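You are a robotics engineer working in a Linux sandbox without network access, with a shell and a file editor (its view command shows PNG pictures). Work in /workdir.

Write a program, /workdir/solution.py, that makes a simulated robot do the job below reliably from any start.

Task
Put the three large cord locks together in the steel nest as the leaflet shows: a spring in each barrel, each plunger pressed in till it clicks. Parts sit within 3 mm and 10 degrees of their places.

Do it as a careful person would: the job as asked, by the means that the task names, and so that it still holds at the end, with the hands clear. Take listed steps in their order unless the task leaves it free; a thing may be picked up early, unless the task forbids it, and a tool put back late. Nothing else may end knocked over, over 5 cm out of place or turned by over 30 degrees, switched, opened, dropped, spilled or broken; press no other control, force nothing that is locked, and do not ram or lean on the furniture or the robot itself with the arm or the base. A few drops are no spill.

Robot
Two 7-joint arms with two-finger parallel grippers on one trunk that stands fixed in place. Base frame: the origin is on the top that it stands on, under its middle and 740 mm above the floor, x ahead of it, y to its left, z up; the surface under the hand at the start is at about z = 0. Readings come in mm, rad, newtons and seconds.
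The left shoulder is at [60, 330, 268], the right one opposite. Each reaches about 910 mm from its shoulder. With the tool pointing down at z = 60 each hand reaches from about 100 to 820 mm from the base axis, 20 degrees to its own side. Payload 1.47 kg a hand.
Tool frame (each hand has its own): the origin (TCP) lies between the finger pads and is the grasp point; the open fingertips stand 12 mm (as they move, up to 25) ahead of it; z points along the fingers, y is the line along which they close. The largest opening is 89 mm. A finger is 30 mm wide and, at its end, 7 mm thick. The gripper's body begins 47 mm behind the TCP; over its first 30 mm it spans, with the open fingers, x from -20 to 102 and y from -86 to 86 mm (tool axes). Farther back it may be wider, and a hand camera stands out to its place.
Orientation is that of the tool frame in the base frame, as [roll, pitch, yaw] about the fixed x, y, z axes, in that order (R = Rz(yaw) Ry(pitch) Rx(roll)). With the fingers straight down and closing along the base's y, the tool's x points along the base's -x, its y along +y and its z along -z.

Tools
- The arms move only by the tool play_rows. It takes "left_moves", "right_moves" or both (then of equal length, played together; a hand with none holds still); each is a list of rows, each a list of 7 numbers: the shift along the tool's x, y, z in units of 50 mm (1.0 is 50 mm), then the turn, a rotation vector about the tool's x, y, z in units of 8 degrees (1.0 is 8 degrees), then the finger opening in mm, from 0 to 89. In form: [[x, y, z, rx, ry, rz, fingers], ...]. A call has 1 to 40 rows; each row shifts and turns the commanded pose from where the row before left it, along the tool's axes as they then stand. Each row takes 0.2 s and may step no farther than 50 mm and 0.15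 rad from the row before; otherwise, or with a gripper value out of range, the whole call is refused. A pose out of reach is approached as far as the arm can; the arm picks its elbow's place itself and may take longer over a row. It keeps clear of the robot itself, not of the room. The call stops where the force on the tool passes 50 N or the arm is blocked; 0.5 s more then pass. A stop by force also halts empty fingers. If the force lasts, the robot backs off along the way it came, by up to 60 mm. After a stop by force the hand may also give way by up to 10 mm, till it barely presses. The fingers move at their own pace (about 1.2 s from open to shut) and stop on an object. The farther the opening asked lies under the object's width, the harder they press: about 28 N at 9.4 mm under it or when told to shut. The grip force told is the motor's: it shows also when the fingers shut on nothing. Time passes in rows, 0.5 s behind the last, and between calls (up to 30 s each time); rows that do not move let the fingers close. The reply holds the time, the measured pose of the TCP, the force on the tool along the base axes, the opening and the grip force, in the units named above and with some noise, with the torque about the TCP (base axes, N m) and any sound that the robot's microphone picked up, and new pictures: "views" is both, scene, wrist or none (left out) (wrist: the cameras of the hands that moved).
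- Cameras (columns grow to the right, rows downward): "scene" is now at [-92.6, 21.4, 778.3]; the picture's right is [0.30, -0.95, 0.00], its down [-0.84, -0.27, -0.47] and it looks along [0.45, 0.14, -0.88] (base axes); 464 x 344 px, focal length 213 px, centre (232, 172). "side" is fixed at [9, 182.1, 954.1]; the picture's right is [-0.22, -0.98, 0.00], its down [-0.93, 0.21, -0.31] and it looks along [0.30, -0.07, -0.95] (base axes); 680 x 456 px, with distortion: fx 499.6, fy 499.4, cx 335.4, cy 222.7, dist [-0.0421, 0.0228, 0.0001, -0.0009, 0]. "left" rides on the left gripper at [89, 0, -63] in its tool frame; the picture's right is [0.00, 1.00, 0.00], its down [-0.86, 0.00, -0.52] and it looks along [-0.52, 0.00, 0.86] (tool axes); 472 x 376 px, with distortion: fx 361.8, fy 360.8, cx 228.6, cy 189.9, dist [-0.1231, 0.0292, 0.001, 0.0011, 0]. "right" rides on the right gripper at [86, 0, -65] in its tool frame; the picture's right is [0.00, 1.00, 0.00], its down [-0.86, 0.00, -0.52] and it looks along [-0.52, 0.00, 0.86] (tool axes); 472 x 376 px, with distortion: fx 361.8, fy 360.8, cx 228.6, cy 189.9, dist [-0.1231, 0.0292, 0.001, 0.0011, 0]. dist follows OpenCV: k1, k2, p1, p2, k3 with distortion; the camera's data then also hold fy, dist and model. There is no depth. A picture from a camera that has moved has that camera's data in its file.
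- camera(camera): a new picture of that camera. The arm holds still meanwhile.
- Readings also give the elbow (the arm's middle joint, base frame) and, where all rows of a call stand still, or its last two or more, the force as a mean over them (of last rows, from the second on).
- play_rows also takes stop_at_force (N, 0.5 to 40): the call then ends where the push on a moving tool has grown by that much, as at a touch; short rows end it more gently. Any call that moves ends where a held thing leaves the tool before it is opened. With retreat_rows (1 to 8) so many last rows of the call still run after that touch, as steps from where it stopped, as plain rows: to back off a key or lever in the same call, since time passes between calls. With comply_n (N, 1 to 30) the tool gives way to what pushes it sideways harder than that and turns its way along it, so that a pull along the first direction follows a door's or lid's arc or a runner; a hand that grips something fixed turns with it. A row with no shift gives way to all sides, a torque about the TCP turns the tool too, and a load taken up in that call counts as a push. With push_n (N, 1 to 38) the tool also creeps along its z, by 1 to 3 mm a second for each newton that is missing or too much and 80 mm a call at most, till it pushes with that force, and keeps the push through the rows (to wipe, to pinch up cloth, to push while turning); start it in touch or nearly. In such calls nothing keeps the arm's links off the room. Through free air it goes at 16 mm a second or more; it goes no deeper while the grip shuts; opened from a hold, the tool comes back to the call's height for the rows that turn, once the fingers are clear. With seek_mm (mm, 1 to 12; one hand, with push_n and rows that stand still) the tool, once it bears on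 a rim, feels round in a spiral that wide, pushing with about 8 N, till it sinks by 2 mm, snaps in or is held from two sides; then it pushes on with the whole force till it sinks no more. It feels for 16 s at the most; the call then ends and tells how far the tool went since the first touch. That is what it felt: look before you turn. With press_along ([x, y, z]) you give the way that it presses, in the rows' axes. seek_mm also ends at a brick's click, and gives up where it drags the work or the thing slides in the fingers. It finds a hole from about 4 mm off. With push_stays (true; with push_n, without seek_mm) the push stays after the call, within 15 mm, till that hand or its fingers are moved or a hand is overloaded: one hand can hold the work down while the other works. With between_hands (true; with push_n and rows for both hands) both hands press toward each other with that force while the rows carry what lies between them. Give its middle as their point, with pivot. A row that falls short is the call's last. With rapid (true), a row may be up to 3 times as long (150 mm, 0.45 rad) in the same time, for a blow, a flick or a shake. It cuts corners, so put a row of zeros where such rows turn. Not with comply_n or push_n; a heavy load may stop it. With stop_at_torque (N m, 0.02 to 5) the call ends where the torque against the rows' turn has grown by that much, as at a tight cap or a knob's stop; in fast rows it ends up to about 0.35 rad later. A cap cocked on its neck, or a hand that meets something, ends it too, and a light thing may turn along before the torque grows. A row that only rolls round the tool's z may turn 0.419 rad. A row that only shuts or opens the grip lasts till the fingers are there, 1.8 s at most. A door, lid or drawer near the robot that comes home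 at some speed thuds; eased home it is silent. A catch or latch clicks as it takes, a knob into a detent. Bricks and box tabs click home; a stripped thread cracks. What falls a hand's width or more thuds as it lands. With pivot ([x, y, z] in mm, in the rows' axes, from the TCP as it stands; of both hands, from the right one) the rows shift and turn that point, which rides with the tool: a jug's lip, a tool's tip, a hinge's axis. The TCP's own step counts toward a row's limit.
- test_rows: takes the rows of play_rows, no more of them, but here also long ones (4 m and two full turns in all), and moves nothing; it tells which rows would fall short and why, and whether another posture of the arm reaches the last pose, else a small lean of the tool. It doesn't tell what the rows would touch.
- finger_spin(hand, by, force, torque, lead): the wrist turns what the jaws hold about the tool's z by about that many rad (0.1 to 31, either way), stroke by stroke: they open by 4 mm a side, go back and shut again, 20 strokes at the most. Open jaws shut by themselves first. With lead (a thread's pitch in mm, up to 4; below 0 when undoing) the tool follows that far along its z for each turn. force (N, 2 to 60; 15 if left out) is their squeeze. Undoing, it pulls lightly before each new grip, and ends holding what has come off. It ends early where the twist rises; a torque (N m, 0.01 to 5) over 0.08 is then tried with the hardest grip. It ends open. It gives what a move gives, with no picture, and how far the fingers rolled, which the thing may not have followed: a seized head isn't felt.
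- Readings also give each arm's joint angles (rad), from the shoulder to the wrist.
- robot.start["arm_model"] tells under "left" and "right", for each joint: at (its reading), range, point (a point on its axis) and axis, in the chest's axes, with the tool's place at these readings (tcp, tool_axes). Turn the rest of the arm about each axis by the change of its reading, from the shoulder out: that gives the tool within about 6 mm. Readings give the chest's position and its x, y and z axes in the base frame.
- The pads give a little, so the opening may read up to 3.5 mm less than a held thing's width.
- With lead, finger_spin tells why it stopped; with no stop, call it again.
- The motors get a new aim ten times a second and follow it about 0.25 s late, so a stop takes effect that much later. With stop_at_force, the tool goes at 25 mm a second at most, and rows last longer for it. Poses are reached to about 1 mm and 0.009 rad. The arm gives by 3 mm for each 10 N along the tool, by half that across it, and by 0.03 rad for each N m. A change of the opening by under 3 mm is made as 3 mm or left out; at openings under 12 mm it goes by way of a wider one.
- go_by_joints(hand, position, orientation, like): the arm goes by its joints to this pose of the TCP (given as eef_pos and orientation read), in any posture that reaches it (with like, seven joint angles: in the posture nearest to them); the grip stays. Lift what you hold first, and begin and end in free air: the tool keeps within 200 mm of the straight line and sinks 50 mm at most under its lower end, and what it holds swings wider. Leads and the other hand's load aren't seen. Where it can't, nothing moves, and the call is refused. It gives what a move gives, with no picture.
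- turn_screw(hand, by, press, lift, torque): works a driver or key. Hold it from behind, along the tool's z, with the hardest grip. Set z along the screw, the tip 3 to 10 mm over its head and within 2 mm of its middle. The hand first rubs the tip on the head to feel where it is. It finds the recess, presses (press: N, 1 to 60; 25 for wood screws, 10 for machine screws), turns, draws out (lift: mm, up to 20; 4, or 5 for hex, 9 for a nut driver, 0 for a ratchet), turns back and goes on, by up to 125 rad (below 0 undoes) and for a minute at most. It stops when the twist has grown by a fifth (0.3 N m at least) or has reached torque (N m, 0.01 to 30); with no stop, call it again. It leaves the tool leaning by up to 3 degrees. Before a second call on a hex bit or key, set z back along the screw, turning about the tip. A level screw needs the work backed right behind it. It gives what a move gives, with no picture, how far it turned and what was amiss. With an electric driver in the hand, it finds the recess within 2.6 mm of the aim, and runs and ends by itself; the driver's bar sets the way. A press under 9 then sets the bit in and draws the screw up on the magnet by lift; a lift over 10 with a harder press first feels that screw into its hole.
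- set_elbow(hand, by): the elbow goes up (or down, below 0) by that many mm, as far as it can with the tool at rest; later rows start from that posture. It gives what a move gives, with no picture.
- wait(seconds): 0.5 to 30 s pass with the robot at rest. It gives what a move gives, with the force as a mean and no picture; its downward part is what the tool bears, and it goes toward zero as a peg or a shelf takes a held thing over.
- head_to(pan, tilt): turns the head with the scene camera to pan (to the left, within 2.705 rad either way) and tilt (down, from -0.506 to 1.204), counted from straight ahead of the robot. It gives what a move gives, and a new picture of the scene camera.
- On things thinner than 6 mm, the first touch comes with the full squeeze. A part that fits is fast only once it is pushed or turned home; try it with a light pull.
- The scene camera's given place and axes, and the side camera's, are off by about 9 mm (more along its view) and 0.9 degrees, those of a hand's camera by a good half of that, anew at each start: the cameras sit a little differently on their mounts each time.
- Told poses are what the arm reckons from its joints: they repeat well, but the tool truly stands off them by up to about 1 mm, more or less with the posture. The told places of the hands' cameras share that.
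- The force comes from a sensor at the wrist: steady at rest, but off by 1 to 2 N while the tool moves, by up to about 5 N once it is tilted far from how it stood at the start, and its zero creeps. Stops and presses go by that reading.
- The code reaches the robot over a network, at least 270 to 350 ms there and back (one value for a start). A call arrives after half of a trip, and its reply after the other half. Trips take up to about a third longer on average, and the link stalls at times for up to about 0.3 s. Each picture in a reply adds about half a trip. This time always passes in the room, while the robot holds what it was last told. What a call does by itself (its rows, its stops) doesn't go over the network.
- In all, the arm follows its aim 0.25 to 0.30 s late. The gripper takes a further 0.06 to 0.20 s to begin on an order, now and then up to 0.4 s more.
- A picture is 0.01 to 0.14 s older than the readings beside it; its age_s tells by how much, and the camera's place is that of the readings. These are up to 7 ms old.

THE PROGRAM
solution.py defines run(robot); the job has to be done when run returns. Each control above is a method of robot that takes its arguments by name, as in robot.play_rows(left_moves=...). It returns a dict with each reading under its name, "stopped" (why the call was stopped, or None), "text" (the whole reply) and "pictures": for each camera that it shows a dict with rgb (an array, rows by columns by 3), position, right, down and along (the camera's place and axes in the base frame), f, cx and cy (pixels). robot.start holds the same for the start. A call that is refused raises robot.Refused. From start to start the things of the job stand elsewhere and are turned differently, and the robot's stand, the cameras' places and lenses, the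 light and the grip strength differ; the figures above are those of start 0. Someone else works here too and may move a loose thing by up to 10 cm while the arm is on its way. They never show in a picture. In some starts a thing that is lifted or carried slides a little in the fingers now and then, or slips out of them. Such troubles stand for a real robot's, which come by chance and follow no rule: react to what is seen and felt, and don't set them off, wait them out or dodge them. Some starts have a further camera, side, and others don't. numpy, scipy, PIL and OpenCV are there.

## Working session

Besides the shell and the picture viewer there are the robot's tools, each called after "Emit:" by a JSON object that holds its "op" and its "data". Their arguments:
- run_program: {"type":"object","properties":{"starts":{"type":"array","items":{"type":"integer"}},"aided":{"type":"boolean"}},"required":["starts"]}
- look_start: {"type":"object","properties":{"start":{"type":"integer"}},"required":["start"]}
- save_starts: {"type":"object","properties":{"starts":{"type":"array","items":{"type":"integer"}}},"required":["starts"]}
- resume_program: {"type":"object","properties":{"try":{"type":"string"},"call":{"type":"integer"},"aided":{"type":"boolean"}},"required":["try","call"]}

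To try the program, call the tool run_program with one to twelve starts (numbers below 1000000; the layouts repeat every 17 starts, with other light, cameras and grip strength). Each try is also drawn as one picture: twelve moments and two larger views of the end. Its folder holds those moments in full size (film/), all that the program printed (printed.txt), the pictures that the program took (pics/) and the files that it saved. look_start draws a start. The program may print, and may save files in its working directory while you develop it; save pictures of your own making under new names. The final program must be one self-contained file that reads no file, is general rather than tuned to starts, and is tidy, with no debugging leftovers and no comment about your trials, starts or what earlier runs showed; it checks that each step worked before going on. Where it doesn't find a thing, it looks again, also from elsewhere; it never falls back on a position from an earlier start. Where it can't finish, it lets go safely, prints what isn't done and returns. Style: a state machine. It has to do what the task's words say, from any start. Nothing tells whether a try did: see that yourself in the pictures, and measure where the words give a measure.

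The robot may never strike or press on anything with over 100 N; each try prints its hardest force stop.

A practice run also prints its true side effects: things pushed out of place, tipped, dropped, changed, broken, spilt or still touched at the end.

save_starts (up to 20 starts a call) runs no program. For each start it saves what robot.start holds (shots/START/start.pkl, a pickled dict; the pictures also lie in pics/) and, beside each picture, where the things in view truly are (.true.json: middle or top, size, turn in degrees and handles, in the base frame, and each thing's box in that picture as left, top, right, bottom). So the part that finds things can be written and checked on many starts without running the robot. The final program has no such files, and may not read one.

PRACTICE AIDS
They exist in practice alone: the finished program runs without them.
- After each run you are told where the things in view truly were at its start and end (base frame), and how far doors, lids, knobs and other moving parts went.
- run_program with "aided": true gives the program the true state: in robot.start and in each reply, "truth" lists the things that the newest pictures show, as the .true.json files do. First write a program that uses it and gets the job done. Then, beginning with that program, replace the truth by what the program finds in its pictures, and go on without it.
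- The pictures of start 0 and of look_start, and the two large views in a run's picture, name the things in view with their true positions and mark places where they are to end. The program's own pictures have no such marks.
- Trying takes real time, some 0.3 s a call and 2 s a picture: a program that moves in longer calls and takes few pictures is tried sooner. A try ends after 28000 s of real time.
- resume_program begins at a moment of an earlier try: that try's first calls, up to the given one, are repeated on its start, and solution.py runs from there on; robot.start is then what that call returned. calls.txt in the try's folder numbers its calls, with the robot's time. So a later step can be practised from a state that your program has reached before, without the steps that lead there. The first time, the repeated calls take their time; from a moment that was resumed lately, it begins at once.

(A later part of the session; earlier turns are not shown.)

```bash
cd /workdir && cat src/50_bench.py && cat t65.py t66.py
```

```text
# ---------------------------------------------------------------- what is known of the bench

class Bench:
    """The room, the nest with what is in it, the racks, the leaflet and the loose parts."""
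    PLAN_REACH, PLAN_STEP = 600, 2

    def __init__(self, nest, extent):
        self.nest, self.extent, self.plan_origin = nest, extent, nest
        self.leaflet, self.racks, self.loose = None, [], []
        self.puzzles = []             # places where something showed that was not made out
        self.rack_plan = np.zeros((2 * self.PLAN_REACH // self.PLAN_STEP + 1,) * 2, np.uint8)
        self.crowded = set()          # the pockets in which a loose spring may stand
        self.stacks = [{}, {}, {}]    # for each pocket: shape -> pose in the nest's frame

    def pocket(self, index, z=POCKET_FLOOR):
        return self.nest @ shift((index - 1) * POCKET_PITCH, 0, z)

    def fitted(self):
        """Shape and pose of each part that shows in the nest."""
        return [(shape, self.nest @ pose)
                for stack in self.stacks for shape, pose in stack.items() if shape is not SPRING]

    def nest_boxes(self):
        return ([Box(self.nest, centred(NEST_LENGTH), centred(NEST_WIDTH), (0, NEST_TOP), 0.5)]
                + [shape.box(pose, 0.5) for shape, pose in self.fitted()])

    def blocks(self):
        return [self.nest_boxes()[0], *self.racks]

    def dark_solids(self):
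        """What a dark part shows badly against: the pockets and the other parts."""
        return [*(apply(self.pocket(index, NEST_TOP), POCKET_RIM) for index in range(3)),
                *(solid for shape, pose in self.fitted() for solid in shape.at(pose)),
                *(solid for part in self.loose for solid in part.solids)]

    def boxes(self, without=None):
        """All obstacles but a part, and no margin on the block under that part.

        The table stands in a corner, with walls behind it and at its right end.
        """
        _, right, back = self.extent
        wide, high = centred(3000), (0, 2000)
        boxes = [TABLE, *TRUNK, Box(self.nest, (right, right + 500), wide, high, 20),
                 Box(self.nest, wide, (back, back + 500), high, 20)]
        if self.leaflet is None:
            return boxes + [Box(self.nest, centred(800), (90, back), (0, LEAFLET_HEIGHT), 10)]
        blocks = [box.with_margin(-0.5) if without and without.spot[2, 3] > 0 and box.spans(without.middle) else box
                  for box in self.blocks()]
        return (boxes + leaflet_panels(self.leaflet) + blocks + self.nest_boxes()[1:]
                + [part.shape.box(part.pose) for part in self.loose if part is not without])

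    def on_table(self, points, border=25):
        x, y, _ = np.moveaxis(apply(inv(self.nest), points), -1, 0)
        left, right, back = self.extent
        return (x > left + border) & (x < right - border) & (np.abs(y) < back - border)

    def covers(self, view):
        """The solids that may hide loose parts in a picture and whose own colours mean nothing."""
        panels = [box.corners for box in leaflet_panels(self.leaflet)]
        lowest = (-np.inf, -np.inf, self.nest[2, 3] + NEST_TOP)
        return [*view.finger_solids(), *view.robot_solids, *view.load_solids, np.vstack(panels),
                *(np.maximum(solid, lowest) for shape, pose in self.fitted() for solid in shape.at(pose))]

    def update_racks(self, view, hidden, covers):
        brown = cv2.GaussianBlur(view.tones[..., 0] + 3 * view.tones[..., 1], (0, 0), 1)
        votes = np.where(brown > 0.3, 1.0, -1.0) * ~(hidden | (view.tones[..., 0] > 0.65))
        foot, top = (grid(self.plan_origin, self.PLAN_REACH, self.PLAN_STEP, z) for z in (2, RACK_TOP - 2))
        near = self.on_table(foot) & (norm(foot - view.pose[:3, 3]) < 1.8 * view.pose[2, 3])
        both = np.minimum(view.sample(votes, foot), view.sample(votes, top)) * near
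        self.rack_plan[both > 0.5], self.rack_plan[both < -0.5] = 1, 0
        clean = cv2.morphologyEx(self.rack_plan, cv2.MORPH_CLOSE, np.ones((3, 3), np.uint8))
        clean = cv2.morphologyEx(clean, cv2.MORPH_OPEN, np.ones((7, 7), np.uint8))
        known, self.racks = self.racks, []
        for contour in cv2.findContours(clean, cv2.RETR_EXTERNAL, cv2.CHAIN_APPROX_SIMPLE)[0]:
            centre, size, angle = cv2.minAreaRect(contour * self.PLAN_STEP - self.PLAN_REACH)
            if size[0] * size[1] < 900:
                continue
            spot = self.plan_origin @ planar(*centre, rad(angle))
            rack = Box(spot, centred(size[0]), centred(size[1]), (0, RACK_TOP), 3.5, light=True)
            for old in known:
                if old.margin < rack.margin and norm(old.corners[:, None] - rack.corners).min(0).max() < 7:
                    rack = old
            if norm(rack.corners - view.pose[:3, 3]).min() < CLOSE_LOOK:
                rack = fit_rack(view, rack, brown, [*covers, *(solid for part in self.loose for solid in part.solids)])
            self.racks.append(rack)

    def evidence(self, view, hidden):
        """+1 where a picture shows a loose part, -1 on bare table and 0 where it cannot tell."""
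        blue, red, _ = view.tones.transpose(2, 0, 1)
        wood = (blue < 0.25).astype(np.float32)
        level = cv2.blur(blue * wood, (61, 61)) / (cv2.blur(wood, (61, 61)) + 1e-3)
        evidence = ramp(blue - level, 0.28, 0.12)
        racks = view.mask([rack.grown(rack.margin) for rack in self.racks], 2)
        evidence = np.where(racks, ramp(blue - red, 0.72, 0.15), evidence)
        nest = view.mask([self.blocks()[0].grown(0.7)], 3)
        evidence = np.where(nest, ramp(blue - red, 1.25, 0.15).clip(0), evidence)
        top = view.mask([apply(self.nest, NEST_RIM)]) & ~hidden
        if top.sum() > 1000:
            evidence = np.where(top & (evidence <= 0), coil_evidence(view, top, self.nest[:3, 3]), evidence)
        coarse = cv2.resize(np.dstack(np.meshgrid(*map(np.arange, view.size))).astype(np.float32), (60, 48))
        ground = view.on_level(coarse, 0)
        near = self.on_table(ground) & (norm(ground - view.pose[:3, 3]) < 2.2 * view.pose[2, 3])
        evidence *= ~hidden * cv2.resize(near.astype(np.uint8), tuple(view.size))
        return np.where(ndimage.binary_fill_holes(evidence > 0) & (evidence < 0.5), 0.5, evidence)

    def floor_under(self, view, pixel):
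        """The level of the block or the table on which a thing seen at this pixel rests."""
        tops = [(block.corners[:, 2].max(), block) for block in self.blocks()]
        return max((top for top, block in tops if block.spans(view.on_level(pixel, top + 2), 1)), default=0.0)

    def in_pocket(self, view, pixel):
        """Whether a pixel looks into one of the pockets."""
        place = view.on_level(pixel, NEST_TOP)
        return any((np.abs(apply(inv(self.pocket(index)), place)[:2]) < (11, 8)).all() for index in range(3))

    def on_nest(self):
        return [part for part in self.loose if self.blocks()[0].spans(part.middle)]

    def part_like(self, old):
        """The loose part of the same kind at about the place of an earlier sighting, or None."""
        part = min(self.loose, key=lambda part: norm(part.middle - old.middle), default=None)
        return part if part and part.shape is old.shape and norm(part.middle - old.middle) < 25 else None

    def scan(self, view):
        """Bring the racks and loose parts up to date with a picture."""
        measure_nest(view, self)
        if view.pose[2, 3] < CLOSE_LOOK:
            self.leaflet = fit_leaflet([view], self.leaflet, (0.3, 2, 0.002))
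        covers = self.covers(view)
        hidden = view.mask(covers, 4)
        nest = self.blocks()[0].grown(1.5)
        self.update_racks(view, hidden | view.mask([nest], 3), [*covers, nest])
        evidence = self.evidence(view, hidden)
        plastic = view.tones[..., 0] - view.tones[..., 1] - 0.3 * view.tones[..., 2] > 1.75
        open_ground, kept = evidence.copy(), []
        for part in self.loose:
            mask = view.mask(part.solids)
            cover, whole = evidence[mask], view.shows(np.vstack(part.solids), 0).all()
            if (cover < -0.5).sum() > 0.6 * max(len(cover), 20) and (whole or part.seen_from < 250):
                continue
            clear = whole and (cover != 0).mean() > 0.9
            closer = norm(view.pose[:3, 3] - part.middle) < max(0.9 * part.seen_from, 190)
            kept.append(part)
            if not (clear and closer) and (cover < -0.5).sum() < 0.25 * max(len(cover), 20):
                open_ground[view.mask(part.solids, 4)] = 0
        self.loose = kept
        self.puzzles = [place for place in self.puzzles
                        if view.sample(evidence, place[None]) >= -0.5 or norm(place - view.pose[:3, 3]) >= CLOSE_LOOK]
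        for _ in range(14):
            count, labels, stats, centres = cv2.connectedComponentsWithStats((open_ground > 0).astype(np.uint8))
            ground = view.on_level(centres[1:], 7)
            areas = stats[1:, 4] * (norm(ground - view.pose[:3, 3]) / view.focal[0]) ** 2
            if count == 1 or areas.max() < 12:
                break
            largest = areas.argmax()
            blob, part = labels == largest + 1, None
            shapes = (BARREL, PLUNGER) if plastic[blob].mean() > 0.15 else (SPRING,)
            if SPRING in shapes and self.in_pocket(view, centres[largest + 1]):
                open_ground[blob] = 0
                continue
            if 20 < areas.max() < (260 if SPRING in shapes else 2500):
                floor = self.floor_under(view, centres[largest + 1])
                filled, visible, part = identify(view, open_ground, blob, shapes, floor, covers)
            if part and filled > 0.6 and visible > 0.5:
                self.note(replace(part, seen_from=part.seen_from * (1 if visible > 0.8 else 3)))
                blob &= view.mask(part.solids, 2 + int(600 / part.seen_from))
            elif all(norm(ground[largest] - other.middle) > 30 for other in self.loose):
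                self.puzzles.append(ground[largest])
            open_ground[blob] = 0

    def note(self, new):
        """Take a sighting in, unless a better one of the same place is known."""
        reach = 9 if new.shape is SPRING else 22
        same = [old for old in self.loose
                if (old.shape is SPRING) == (new.shape is SPRING) and norm((old.middle - new.middle)[:2]) < reach]
        if any(new.seen_from > max(1.5 * old.seen_from, 330) for old in same):
            return
        self.loose = [old for old in self.loose if old not in same] + [new]
        self.loose = [part for part in self.loose if part.shape is not SPRING or not self.within_plastic(part)]

    def within_plastic(self, spring):
        """Whether a spring was seen in a loose barrel's or plunger's place: blurred plastic can pass for coils."""
        boxes = [part.shape.box(part.pose, 0.5) for part in self.loose if part.shape is not SPRING]
        return bool(boxes) and Obstacles(boxes).room(spring.middle[None], 4 * (spring.seen_from > CLOSE_LOOK)) < 0


from nestset import *
run='runs/046_start273'
job=load_job(run,21); b=job.bench
print(b.crowded,b.nest[:3,3],b.leaflet[:3,3],[str(p) for p in b.loose])
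pocket=min(b.crowded); mouth=b.pocket(pocket,S.NEST_TOP)
poses=[S.corner_pose(mouth@S.shift(-24),S.yaw_of(mouth)+t,48) for t in np.radians([90,-90])]
for h in job.hands:
  for k,pose in enumerate(poses):
    obs,sp,above=h.obstacles(b.boxes()),S.tool_spheres(48),S.raised(pose,22)
    print(h.side,k,'palm',S.tool_room(pose,sp[:len(S.PALM_SPHERES)],obs).round(1),'above',S.tool_room(above,sp,obs).round(1))
    q,sw=h.arm.postures(above)
    if not len(q): print('  no postures'); continue
    c,r=h.arm.spheres(q,np.vstack([S.PALM_SPHERES,(0,0,-10,45)])); L=len(S.LINK_SPHERES)
    room=obs.room(c[...,2:L,:],r[2:L]+S.LINK_MARGIN); tf=S.Obstacles([h.foot]).room(c[...,13:,:],r[13:])
    ws=(S.norm(c[:,13:L,None]-c[:,None,:5])-r[13:L,None]-r[:5]).min((1,2))
    for i in range(0,len(q),max(1,len(q)//12)): print('  ',q[i],round(sw[i],2),'room %.0f foot %.0f wrist %.0f'%(room[i],tf[i],ws[i]),h.can_glide(q[i],[S.raised(pose,-10)],obs))
from nestset import *
for run in sorted(glob.glob('runs/038_*')+glob.glob('runs/04[036]_*')):
    job=load_job(run); b=job.bench
    lf=S.apply(S.inv(b.nest),b.leaflet[:3,3])
    print(run[5:],int(run.split('start')[1])%17,b.nest[:2,3].round(),round(np.degrees(S.yaw_of(b.nest))),b.extent,'leaflet',lf.round(1)[:2])
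job=load_job('runs/046_start275'); b=job.bench; h=job.hands[0]
for r in ('048','047'):
    st=pickle.load(open(f'runs/{r}_start275/state.pkl','rb')); h.readings.update(st)
    c,rad=h.arm.spheres(h.q,h.spheres); p=S.apply(S.inv(b.nest),c); k=(p[:,1]+rad).argmax(); print(r,'farthest back',(p[:,1]+rad).max().round(),k-len(S.LINK_SPHERES),p[k])
print(h.rest_posture)
for run in ('runs/046_start273','runs/038_start103'):
    job=load_job(run); b=job.bench; h=job.hands[0]
    mouth=b.pocket(1,S.NEST_TOP); pose=S.corner_pose(mouth@S.shift(-24),S.yaw_of(mouth)+np.pi/2,48)
    q,_=h.arm.postures(S.raised(pose,22)); q=q[np.abs(q-[0.92,0.81,0.02,1.42,0.59,1.47,-2.44]).max(1).argmin()]
    path=h.arm.follow(q,S.raised(pose,-10)); c,r=h.arm.spheres(path,np.zeros((1,4))); L=len(S.LINK_SPHERES)
    for i,bx in enumerate(b.boxes()):
        rr=S.Obstacles([bx]).room(c[:,2:L],r[2:L]+S.LINK_MARGIN)
        if rr.min()<15: print(run,i,bx.pose[:3,3],bx.half,rr)
```

```bash
cd /workdir && cat src/80_job.py
```

```text
# ---------------------------------------------------------------- the job

PATIENCE = 16          # setbacks and detours allowed between two finished steps
MOST_STATES = 600
MOST_PRESS = 43.0      # N
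MOST_PRESSES = 3       # on one plunger
INSPECTION = 190.0     # the distance from which a doubtful thing is looked at
# Where to try, along and across the nest, when a part lands on a rim.
PROBES = ((0, 0), (0, 1.8), (0, -1.8), (1.8, 0), (-1.8, 0), (0, 3.4), (0, -3.4))


class Job:
    """The state machine: each state is a method that returns the next one, or None when there is no more to do."""

    def __init__(self, robot):
        self.robot, readings = robot, dict(robot.start)
        self.hands = left, right = [Hand(robot, side, readings) for side in SIDES]
        left.other, right.other = right, left
        self.bench = self.planner = self.plan = self.release = self.pocket = None
        self.fingertip = self.offset = None      # the finger that works in a pocket; where the spring stands in it
        self.active, self.surveyed = right, False
        self.wanted, self.lost = BARREL, None    # the kind of part needed next; where one went missing
        self.presses, self.clicked, self.clicks_before = [0, 0, 0], set(), 0
        self.troubles = self.refusals = 0
        self.looked = []

    def run(self):
        state = self.locate
        for _ in range(MOST_STATES):
            state = self.enter(state)
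            if not state or self.troubles > PATIENCE:
                break
        for state in (self.put_away, self.let_down, self.withdraw):
            self.enter(state)
        self.report()

    def enter(self, state):
        try:
            return state()
        except (Setback, ValueError, cv2.error) as trouble:
            print(f"Setback in {state.__name__}: {trouble}")
            self.count_trouble()
            return self.recover

    # ---- helpers

    def count_trouble(self):
        self.troubles += 1
        if self.planner:
            self.planner.doubt = 0.6 * (self.troubles - 1)

    def step_done(self):
        self.troubles = self.planner.doubt = 0
        self.looked = []

    def count_clicks(self):
        return sum(hand.clicks for hand in self.hands)

    def change_of_hands(self, hand, _grasp=None):
        """The cost of going on with the other hand."""
        return 0.7 * (hand is not self.active)

    def park(self, hand):
        if hand.room_to_balked(hand.rest_posture) < 0 or hand.route(hand.rest_posture, self.bench.boxes()) is None:
            hand.rest_posture = self.choose_rest_posture(hand)
        if np.abs(hand.q - hand.rest_posture).max() > 0.15:
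            hand.travel(hand.rest_posture, self.bench.boxes())

    def bring(self, hand, q):
        """Take a hand to a posture, with the other one out of the way."""
        if q is None:
            raise Setback(f"the {hand.side} hand cannot reach its place")
        self.park(hand.other)
        self.active = hand
        hand.travel(q, self.bench.boxes())

    def look_at(self, point, distance, tilts, hands=None, yaw_cost=lambda yaw: 0.0, opening=FULL_OPENING):
        """Take a picture of a point with whichever hand and heading suit best, at the first tilt that is in reach."""
        worlds = {hand: hand.obstacles(self.bench.boxes()) for hand in hands or self.hands}
        for tilt in np.radians(tilts):
            options = []
            for hand, yaw in itertools.product(worlds, np.radians(np.arange(0, 360, 30))):
                pose = hand.viewing_pose(point, distance, yaw_of(self.bench.nest) + yaw, tilt)
                if tool_room(pose, tool_spheres(max(hand.opening, opening)), worlds[hand]) > TRAVEL_MARGIN:
                    q, cost = hand.posture_for([pose], worlds[hand])
                    options.append((cost + yaw_cost(yaw) + self.change_of_hands(hand) + self.planner.whim(), hand, q))
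            cost, hand, q = min(options, key=lambda option: option[0], default=(np.inf, None, None))
            if np.isfinite(cost):
                self.bring(hand, q)
                hand.set_fingers(opening)
                return hand.look()
        raise Setback(f"no hand can look at ({point[0]:.0f}, {point[1]:.0f})")

    def hover_at(self, poses, height, opening):
        """Bring the handiest hand over whichever of the poses suits best; gives the hand and that pose."""
        options = []
        for hand, pose in itertools.product(self.hands, poses):
            obstacles, spheres, above = hand.obstacles(self.bench.boxes()), tool_spheres(opening), raised(pose, height)
            if min(tool_room(pose, spheres[:len(PALM_SPHERES)], obstacles), tool_room(above, spheres, obstacles)) > 5:
                q, cost = hand.posture_for([above, raised(pose, -10)], obstacles)
                options.append((cost + 2 * self.change_of_hands(hand) + self.planner.whim(), hand, pose, q))
        cost, hand, pose, q = min(options, key=lambda option: option[0], default=(np.inf, None, None, None))
        if not np.isfinite(cost):
            raise Setback("no hand can reach over the nest")
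        self.bring(hand, q)
        hand.set_fingers(opening)
        return hand, pose

    def choose_rest_posture(self, hand):
        """A posture that the arm can get to, away from the nest and on its own side."""
        boxes, options = self.bench.boxes(), []
        obstacles = Obstacles([*boxes, hand.other.foot])
        for radius, heading, height, turn in itertools.product(
                (240, 330), np.radians(np.arange(-100, 101, 20)), (350, 480), (-1.5, 1.5)):
            place = hand.arm.shoulder * [1, 1, 0] + [radius * math.cos(heading), radius * math.sin(heading), height]
            pose = frame(tool_turn(heading + turn), place)
            cost = (0.015 * max(560 - norm(place - self.bench.nest[:3, 3]), 0) + 0.5 * abs(heading)
                    + 0.01 * max(330 - place[1] * np.sign(hand.arm.shoulder[1]), 0))
            if tool_room(pose, tool_spheres(FULL_OPENING), obstacles) > 20:
                q, more = hand.posture_for([pose], obstacles)
                if q is not None:
                    options.append((cost + more, q))
        best = sorted(options, key=lambda option: option[0])[:10]
        return next((q for _, q in best if hand.route(q, boxes) is not None), hand.q)

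    def head_view(self, picture):
        view = View(picture)
        view.robot_solids = [s[:3] + s[3] * BALL for hand in self.hands for s in hand.body(hand.q)]
        view.robot_solids += [box.corners for box in TRUNK[:2]]
        return view

    # ---- getting to know the bench

    def locate(self):
        """Find the nest and the table's edges roughly, from the head; on a second try from three headings."""
        if self.troubles:
            views = [self.head_view(self.active.call("head_to", pan=pan, tilt=1.0)["pictures"]["scene"])
                     for pan in (-0.6, 0.6, 0.0)]
        else:
            views = [self.head_view(self.robot.start["pictures"]["scene"])]
        found = [nest for score, nest in find_nest(views, shift(350), 600, 4) if score > 0.2]
        if not found:
            raise Setback("the head does not see the nest")
        nest = found[self.troubles // 2 % len(found)]
        self.bench = Bench(nest, table_extent(views, nest))
        self.planner = Planner(self.bench, self.hands)
        for hand in self.hands:
            if hand.pose[2, 3] < 340:
                hand.move(raised(hand.aim, 350 - hand.pose[2, 3]))
        for hand in self.hands:
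            hand.rest_posture = self.choose_rest_posture(hand)
        return self.survey

    def survey(self):
        """Look down on the bench with the hands' cameras, and align those cameras."""
        bench = self.bench
        views = [self.look_at(apply(bench.nest, (x, 15, 0)), 420, (0, 15), yaw_cost=lambda yaw: 4 * abs(math.cos(yaw)))
                 for x in (-240, 0, 240)]
        score, bench.nest = find_nest(views[1:2], bench.nest, 140, 1.5)[0]
        bench.leaflet = find_leaflet(views, bench.nest)
        if score < 0.6 or bench.leaflet is None:
            raise Setback("the nest or the leaflet does not show")
        close = []
        for hand in (self.active, self.active.other):
            middle = bench.pocket(1, NEST_TOP)[:3, 3]
            first = self.look_at(middle, 220, (5, 15), [hand], lambda yaw: 2 * abs(math.cos(yaw)))
            heading = yaw_of(first.tool) - yaw_of(bench.nest) + np.pi
            second = self.look_at(middle, 190, (31, 20), [hand], lambda yaw: 2 * abs(math.cos(yaw - heading)), 24)
            bench.nest = calibrate(hand, [first, second], bench.nest)
            close += [first, second]
        bench.leaflet = fit_leaflet(views, bench.leaflet, (15, 5, 0.04))
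        for view in views + close:
            bench.scan(view)
        bench.crowded = {pocket for pocket in range(3) for view in close[::2]
                         if find_ring(view, bench, pocket)[0] > RING_SEEN}
        self.surveyed = True
        self.step_done()
        return self.choose

    def places_to_look(self):
        """Points, with the distance to look from, where the wanted part may be; the likeliest come first."""
        bench = self.bench
        alike = [part for part in bench.loose if (part.shape is SPRING) == (self.wanted is SPRING)]
        yield from ((part.middle, INSPECTION) for part in alike if part.shape is self.wanted or part.seen_from > 300)
        puzzles = sorted(bench.puzzles, key=lambda place: norm(place - bench.nest[:3, 3]))
        yield from ((place, INSPECTION) for place in puzzles[:6])
        for distance, across, along in ((400, (-150, 150, -450, 450), (-150, 60, -300)),
                                        (210, (-100, 100, -290, 290), (0, 130, -130))):
            spots = apply(bench.nest, corners(across, along, [0]))
            yield from ((spot, distance) for spot in spots[np.argsort(norm(spots - bench.nest[:3, 3]))] if spot[0] > 60)

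    def has_looked(self, point, distance):
        return any(norm(point - other) < 0.2 * distance and before == distance for other, before in self.looked)

    def search(self):
        """Look at one more place for the wanted part."""
        for point, distance in self.places_to_look():
            if not self.has_looked(point, distance):
                self.looked.append((point, distance))
                try:
                    self.bench.scan(self.look_at(point, distance, (0, 20, 40)))
                except Setback as trouble:
                    print(f"Passed over in search: {trouble}")
                return self.choose
        print(f"No {self.wanted.name} that can be taken was found.")
        return None

    # ---- choosing the next step

    def choose(self):
        """Find the next step in the leaflet's order."""
        for self.wanted, self.pocket in itertools.product(LEAFLET_ORDER, range(3)):
            if self.wanted not in self.bench.stacks[self.pocket]:
                return self.clear_nest if self.wanted is BARREL else self.pick
            if self.wanted is PLUNGER and self.pocket not in self.clicked and self.presses[self.pocket] < MOST_PRESSES:
                return self.press
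        return None

    def clear_nest(self):
        """Before a barrel goes in, move to the table what lies on the nest or stands in a pocket."""
        for part in self.bench.on_nest():
            self.plan = self.planner.staged(part, self.pocket, self.change_of_hands)
            if self.plan:
                return self.approach
        return self.size_up_pocket if self.bench.crowded else self.pick

    def pick(self):
        """Choose which of the wanted parts to take, and how."""
        bench = self.bench
        parts = sorted((part for part in bench.loose if part.shape is self.wanted),
                       key=lambda part: norm(part.middle - bench.nest[:3, 3]) + 100 * self.planner.whim())
        self.plan = self.planner.plan(parts, self.pocket, self.change_of_hands)
        return self.approach if self.plan else self.sweep

    def sweep(self):
        """Push a wanted part that the fingers cannot get round to a freer place."""
        bench = self.bench
        for part in bench.loose:
            stroke = part.shape is self.wanted and self.has_looked(part.middle, INSPECTION) and self.planner.sweep(part)
            if stroke:
                hand, q, opening, poses = stroke
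                self.bring(hand, q)
                hand.set_fingers(opening)
                bench.loose.remove(part)
                self.lost, self.looked = part.middle, []
                self.count_trouble()
                if not hand.feel(poses[0], 4, 3):
                    hand.feel(poses[-1], 6, 2)
                    hand.move(between(hand.aim, poses[0], 0.05))
                hand.move(hover(hand.aim, HOVER_OVER_NEST), 10)
                return self.look_round
        return self.search

    # ---- a spring that stands in a pocket cannot be pinched, so one finger tips it out

    def size_up_pocket(self):
        """See whether and where a spring stands in a pocket."""
        bench, pocket = self.bench, min(self.bench.crowded)
        mouth = bench.pocket(pocket, NEST_TOP)
        poses = [corner_pose(mouth @ shift(-24), yaw_of(mouth) + turn, 48) for turn in np.radians([90, -90])]
        hand, pose = self.hover_at(poses, 44 if bench.fitted() else 22, 48)
        view = hand.look()
        bench.scan(view)
        seen, offset = find_ring(view, bench, pocket)
        print("ring", hand.side, round(seen, 3), offset)  # DEBUG
        if seen < RING_SEEN:
            bench.crowded.remove(pocket)
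            if self.fingertip:
                self.fingertip = None
                self.step_done()
                if not bench.on_nest():
                    bench.scan(self.look_at(mouth[:3, 3], 220, (0, 20)))
            return self.choose
        # The spring goes over the nearer end; the other finger hangs in the next pocket or past the nest's end.
        way = 1 if offset[0] > 0 else -1
        opening = POCKET_PITCH - 2.5 if 0 <= pocket + way < 3 else POCKET_PITCH + 6
        mouth = bench.pocket(pocket, NEST_TOP) @ planar(0, 0, np.pi * (way < 0))
        self.fingertip, self.offset = Fingertip(hand, mouth, yaw_of(pose) + np.pi, opening), way * offset
        others = Obstacles([box for box in bench.boxes() if not box.spans(mouth[:3, 3])])
        for place, _, _ in tipping_path(FINGER_DEPTH):
            if tool_room(self.fingertip.pose_at(*place), tool_spheres(opening), others) < 0:
                raise Setback(f"there is no room to tip the spring out of pocket {pocket + 1}")
        self.count_trouble()
        return self.reach_in

    def reach_in(self):
        """Lower the fingertip behind the spring and push that against the pocket's end wall."""
        tip, (along, across, _) = self.fingertip, self.offset
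        hand, entry, depth = tip.hand, min(along - 5, -0.5), FINGER_DEPTH - abs(across)
        hand.set_fingers(tip.opening)
        hand.move(tip.pose_at(entry, across, 4))
< truncated lines 292-301 >
...else self.centre_spring

    def centre_spring(self):
        """Roll the spring along the end wall to its middle."""
        tip, across = self.fingertip, self.offset[1]
        depth = FINGER_DEPTH - abs(across)
        for side in np.linspace(across, -across, 2 + int(abs(across)))[1:]:
            tip.push(np.array([POCKET_END - SPRING.width, side, -depth]), AHEAD, 3)
        tip.hand.glide(tip.pose_at(0.5, -across, -depth), 1)
        tip.hand.move(hover(tip.hand.aim, NEST_TOP + 22), 5)
        return self.size_up_pocket

    def tip_out(self):
        """Drag the spring up the wall and lay it on the nest, following it where it rolls aside."""
        tip, side = self.fingertip, self.offset[1]
        for count, (place, way, tilt) in enumerate(tipping_path(FINGER_DEPTH - abs(side))):
            pressed = tip.push(place + [0, side, 0], way, 4.0 if tilt < 90 else 3.3)
            print("flip", round(tilt), place, tip.place_of(tip.hand.pose) - place, tip.force)  # DEBUG
            if pressed < 0.7 and count > 2:
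                break
            if tilt > 80:
                side -= np.clip(1.5 * tip.force[1] / max(pressed, 2.5), -0.5, 0.5)
        tip.hand.glide(raised(tip.hand.aim, 6), 0.8)
        tip.hand.move(hover(tip.hand.aim, NEST_TOP + 22), 5)
        return self.size_up_pocket

    # ---- moving the parts

    def approach(self):
        """Hover over the part and look at it from close by."""
        plan, bench = self.plan, self.bench
        hand, grasp = plan.hand, plan.grasp
        obstacles = hand.obstacles(bench.boxes(without=plan.part))
        q, _ = self.planner.descent(hand, grasp.entry, hover_over(plan.part, grasp), grasp.opening, obstacles)
        self.bring(hand, q)
        hand.set_fingers(grasp.opening)
        bench.scan(hand.look())
        if plan.part in bench.loose:
            view = self.look_at(plan.part.middle, 170, (10, 25, 40), [hand])
            bench.loose.remove(plan.part)
            bench.scan(view)
        part = bench.part_like(plan.part)
        if not part:
            self.lost = plan.part.middle
            raise Setback(f"the {plan.part} is not seen there any more")

        def bias(_, other):
            return 4 * gap_between(other.pose, grasp.pose)[1]

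        if plan.target.resting:
            self.plan = self.planner.best(part, lambda _: [plan.target], [hand], part, bias)
        else:
            self.plan = self.planner.direct(part, self.pocket, [hand], part, bias)
        if not self.plan or self.plan.cost > plan.cost + 3:
            self.count_trouble()
            return self.choose
        return self.take

    def take(self):
        """Come down on the part, pinch it and lift it."""
        plan, bench = self.plan, self.bench
        hand, part, grasp = plan.hand, plan.part, plan.grasp
        above = hover_over(part, grasp)
        obstacles = hand.obstacles_now(bench.boxes(without=part))
        distance, angle = gap_between(hand.aim, above)
        if distance > 20 or angle > 0.35 or not hand.can_glide(hand.q, [above, grasp.entry], obstacles):
            self.bring(hand, self.planner.descent(hand, grasp.entry, above, grasp.opening, obstacles)[0])
        hand.set_fingers(grasp.opening)
        hand.move(above)
        self.lost = part.middle
        if hand.feel(raised(grasp.entry, 2.5 if part.lying else 0), 4, 3):
            raise Setback(f"the fingers met something on their way down to the {part}")
        lift, resting = 0.0, part.pose
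        if part.lying:
            if hand.feel(raised(grasp.entry, -3), 2.5, 0.8):
                lift = hand.aim[2, 3] + 0.9 - grasp.entry[2, 3]
                resting = raised(part.pose, fingertip_level(hand.pose, hand.opening) - part.spot[2, 3])
            hand.move(raised(grasp.entry, lift))
        if gap_between(grasp.entry, grasp.pose)[0] > 0:
            hand.move(raised(grasp.pose, lift), 1.5)
        hand.set_fingers(0)
        print("grip", hand.opening, round(lift, 1), (inv(grasp.pose) @ hand.pose)[:3, 3], hand.force)  # DEBUG
        if not grasp.width - 3.5 < hand.opening < grasp.width + 1.5:
            raise Setback(f"the fingers did not close on the {part}")
        hand.load = Load(part.shape, centre_in_jaws(inv(hand.pose) @ resting, part.shape), grasp.width)
        bench.loose.remove(part)
        self.refusals, self.clicks_before = 0, self.count_clicks()
        hand.move(carrying_hover(hand.aim, hand.load, part.spot[2, 3] + HOVER_OVER_TABLE), 15)
        return self.carry

    def carry(self):
        """Take the part over its target and check how it sits in the fingers."""
        plan, bench = self.plan, self.bench
        hand = plan.hand
        release, q, _ = self.planner.landing(hand, hand.load, plan.target, hand.obstacles(bench.boxes()))
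        if q is None:
            self.refusals += 2
            raise Setback(f"the {hand.load.shape.name} cannot be brought to its place")
        self.bring(hand, q)
        view, before = hand.look(), bench.nest
        hand.check_load()
        if plan.target.resting:
            bench.scan(view)
            if any(norm((part.middle - release[:3, 3])[:2]) < 45 for part in bench.loose):
                self.refusals += 2
                raise Setback("the place on the table is taken")
            self.release = release
            return self.set_down
        if hand.load.shape is not SPRING:
            hand.load.in_tool = measure_load(view, hand.load, bench.dark_solids())
        measure_nest(view, bench)
        print("nest", (inv(before) @ bench.nest)[:3, 3])  # DEBUG
        moved = bench.nest @ inv(before)
        plan.target.poses, self.release = [moved @ pose for pose in plan.target.poses], moved @ release
        return self.insert

    def let_go(self, hand, level):
        hand.set_fingers(hand.load.width + OPEN_TO_LEAVE)
        hand.load = self.lost = None
        hand.move(raised(hand.aim, 14), 7)
        hand.move(hover(hand.aim, level))

    def set_down(self):
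        """Lower the part till it meets the table, and let go."""
        hand = self.plan.hand
        goal = self.release @ inv(hand.load.in_tool)
        hand.move(raised(goal, 12), 15)
        hand.feel(raised(goal, -4), 2.5, 1.0)
        print("set down at", (hand.pose - goal)[:3, 3])  # DEBUG
        hand.check_load()
        self.let_go(hand, HOVER_OVER_TABLE)
        self.bench.loose.append(replace(self.plan.target.resting))
        self.count_trouble()
        return self.choose

    def insert(self):
        """Lower the part into its pocket or barrel; where it lands on the rim, try beside that."""
        bench, hand = self.bench, self.plan.hand
        shape = hand.load.shape
        goal = self.release @ inv(hand.load.in_tool)
        foot = apply(inv(bench.nest) @ self.release, np.vstack(shape.solids))[:, 2].min()
        depth = (NEST_TOP if shape is BARREL else MOUTH) - foot
        hand.move(raised(goal, depth + 8), 15)
        hand.idle_force = hand.force
        for probe in PROBES:
            aim = shift(*bench.nest[:3, :2] @ probe) @ goal
            if any(probe):
                hand.move(raised(hand.aim, max(goal[2, 3] + depth - hand.aim[2, 3], 0) + 3), 4)
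                hand.move(frame(aim[:3, :3], [*aim[:2, 3], hand.aim[2, 3]]))
            if hand.ease_down(aim, 2 if foot < POCKET_FLOOR + 1 else 0) < max(0.45 * depth - 1, 1.2):
                return self.leave_in_place
        self.refusals += 1
        if shape is BARREL:
            bench.crowded.add(self.pocket)
        raise Setback(f"the {shape.name} does not go in")

    def leave_in_place(self):
        """Let go of the part in the nest."""
        bench, hand = self.bench, self.plan.hand
        shape = hand.load.shape
        bench.crowded.discard(self.pocket)
        bench.stacks[self.pocket][shape] = shift((self.pocket - 1) * POCKET_PITCH, 0, SEATS[shape])
        self.let_go(hand, HOVER_OVER_NEST)
        return {BARREL: self.check_barrel, SPRING: self.check_spring, PLUNGER: self.press}[shape]

    def check_barrel(self):
        """See that the barrel sits in its pocket; where the picture leaves a doubt, feel for its top."""
        bench, view = self.bench, self.active.look()
        bench.scan(view)
        if not shows_seated(view, bench, self.pocket):
            pose, top = self.touch_top(MOUTH)
            if top is None or abs(top + self.bear_down(pose, 7.0) - MOUTH) > 1.8:
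                bench.stacks[self.pocket].clear()
                self.lost = bench.pocket(self.pocket)[:3, 3]
                raise Setback(f"the barrel does not sit in pocket {self.pocket + 1}")
        self.step_done()
        return self.choose

    def check_spring(self):
        """Look down into the barrel for the spring; if it does not show, look once more from another heading."""
        bench, headings = self.bench, []

        def novelty(yaw):
            return sum(3 * abs(math.cos(yaw - before)) for before in headings)

        for _ in range(2):
            view = self.look_at(bench.pocket(self.pocket, MOUTH)[:3, 3], 165, (0, 6), yaw_cost=novelty, opening=60)
            headings.append(yaw_of(view.tool) - yaw_of(bench.nest))
            bench.scan(view)
            print("bore", round(coil_in_bore(view, bench, self.pocket), 2))  # DEBUG
            if coil_in_bore(view, bench, self.pocket) > COIL_SEEN:
                self.step_done()
                return self.choose
        del bench.stacks[self.pocket][SPRING]
        self.lost = bench.pocket(self.pocket)[:3, 3]
        raise Setback(f"there is no spring in barrel {self.pocket + 1}")

    # ---- pressing

    def touch_top(self, level):
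        """Feel with shut fingers for a top expected at a level; gives the tool's pose for that and the level found."""
        bench = self.bench
        top = bench.pocket(self.pocket, level + FINGER_ROUNDING)[:3, 3]
        yaws = yaw_of(bench.nest) + np.radians([0, 90, 180, 270])
        hand, pose = self.hover_at([pinch_pose(top, yaw, 0, 0, 0) for yaw in yaws], 32, 0)
        before = bench.nest
        measure_nest(hand.look(), bench)
        pose = bench.nest @ inv(before) @ pose
        hand.move(raised(pose, 15))
        hand.idle_force = hand.force
        touched = hand.feel(raised(pose, -8), 2.5, 1.2)
        print("touched", touched, round(level + hand.pose[2, 3] - pose[2, 3], 1))  # DEBUG
        return pose, level + hand.pose[2, 3] - pose[2, 3] if touched else None

    def bear_down(self, pose, most):
        """Press on what the fingertips touch till it clicks or takes `most` newtons; gives how far its top moved."""
        hand = self.active
        first, clicks = hand.pose[2, 3], hand.clicks
        for _ in range(16):
            missing = most - (hand.force - hand.idle_force)[2]
            if hand.clicks > clicks or missing < 0 or hand.lean(min(3.5, 0.8 + missing / 3.3), pose[:2, 3])["stopped"]:
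                break
            print("   lean", (hand.pose - pose)[:3, 3], hand.force - hand.idle_force)  # DEBUG
        last = hand.pose[2, 3]
        hand.glide(raised(pose, last - pose[2, 3] + 3), 4)
        hand.move(raised(pose, 32))
        return last - first

    def press(self):
        """Press the plunger till it clicks. Its height tells that it is there, with a spring under it."""
        level, name = SEATS[PLUNGER] + PLUNGER.height, f"the plunger in pocket {self.pocket + 1}"
        pose, top = self.touch_top(level)
        if top is None:
            del self.bench.stacks[self.pocket][PLUNGER]
            self.lost = self.bench.pocket(self.pocket)[:3, 3]
            raise Setback(f"{name} is missing")
        self.presses[self.pocket] += 1
        if top < level - 3:
            raise Setback(f"{name} sits too low to have a spring under it")
        self.bear_down(pose, MOST_PRESS)
        if self.count_clicks() == self.clicks_before:
            raise Setback(f"{name} did not click")
        self.clicked.add(self.pocket)
        self.step_done()
        return self.choose

    # ---- troubles and endings

    def recover(self):
        """Get the hand clear, and go on with what it holds or look for what was lost."""
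        if not self.surveyed:
            return self.locate
        hand = self.active
        if hand.has_lost_load():
            place = apply(hand.pose @ hand.load.in_tool, UP * hand.load.shape.height / 2) * [1, 1, 0]
            if not self.plan.target.resting and norm(place - self.bench.pocket(self.pocket, 0)[:3, 3]) < 6:
                return self.leave_in_place
            hand.load, self.lost = None, place
        if not hand.load and hand.grip == 0 and hand.opening > 1:
            hand.set_fingers(min(hand.opening + OPEN_TO_LEAVE, FULL_OPENING))
        if not hand.load:
            hand.move(hover(hand.aim, HOVER_OVER_NEST), 10)
            return self.look_round
        hand.move(carrying_hover(hand.aim, hand.load, HOVER_OVER_NEST), 10)
        if self.refusals >= 2:
            self.plan.target, self.refusals = self.planner.put_aside(hand) or self.plan.target, 0
        return self.carry

    def look_round(self):
        """Look where a part went missing."""
        if self.lost is not None:
            place, self.lost = self.lost, None
            self.bench.scan(self.look_at(place, 330, (0, 20, 40)))
        return self.choose

    def put_away(self):
        """Set a part that is still held down on a free place."""
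        hand = self.active
        target = hand.load and not hand.has_lost_load() and self.planner.put_aside(hand)
        if target:
            self.plan.target = target
            self.carry()
            self.set_down()

    def let_down(self):
        """Failing that, lower it where it is."""
        hand = self.active
        if hand.load:
            hand.feel(raised(hand.aim, 10 - hand.pose[2, 3]), 2.5, 3)
            self.let_go(hand, HOVER_OVER_NEST)

    def withdraw(self):
        """Take the hands away."""
        if self.surveyed:
            self.active.move(hover(self.active.aim, HOVER_OVER_NEST), 10)
            for hand in (self.active, self.active.other):
                self.park(hand)

    def report(self):
        for pocket in sorted({0, 1, 2} - self.clicked):
            stack = self.bench.stacks[pocket] if self.bench else {}
            missing = [f"no {shape.name}" for shape in LEAFLET_ORDER if shape not in stack]
            print(f"Not done: cord lock {pocket + 1} has {', '.join(missing) or 'not clicked'}.")
        if len(self.clicked) == 3:
            print("All three cord locks are together.")


def centre_in_jaws(in_tool, shape):
    """A pinched part's pose in the tool frame, once the pads have centred it and squared it to themselves."""
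    turn, middle = in_tool[:3, :3], apply(in_tool, UP * shape.height / 2)
    if abs(turn[1, 2]) < 0.5:
        turn = from_rotvec(np.cross(unit([0, 1, 0] - turn[:, 2] * turn[1, 2]), [0, 1, 0])) @ turn
    return frame(turn, middle * [1, 0, 1] - turn[:, 2] * shape.height / 2)


def run(robot):
    Job(robot).run()
```

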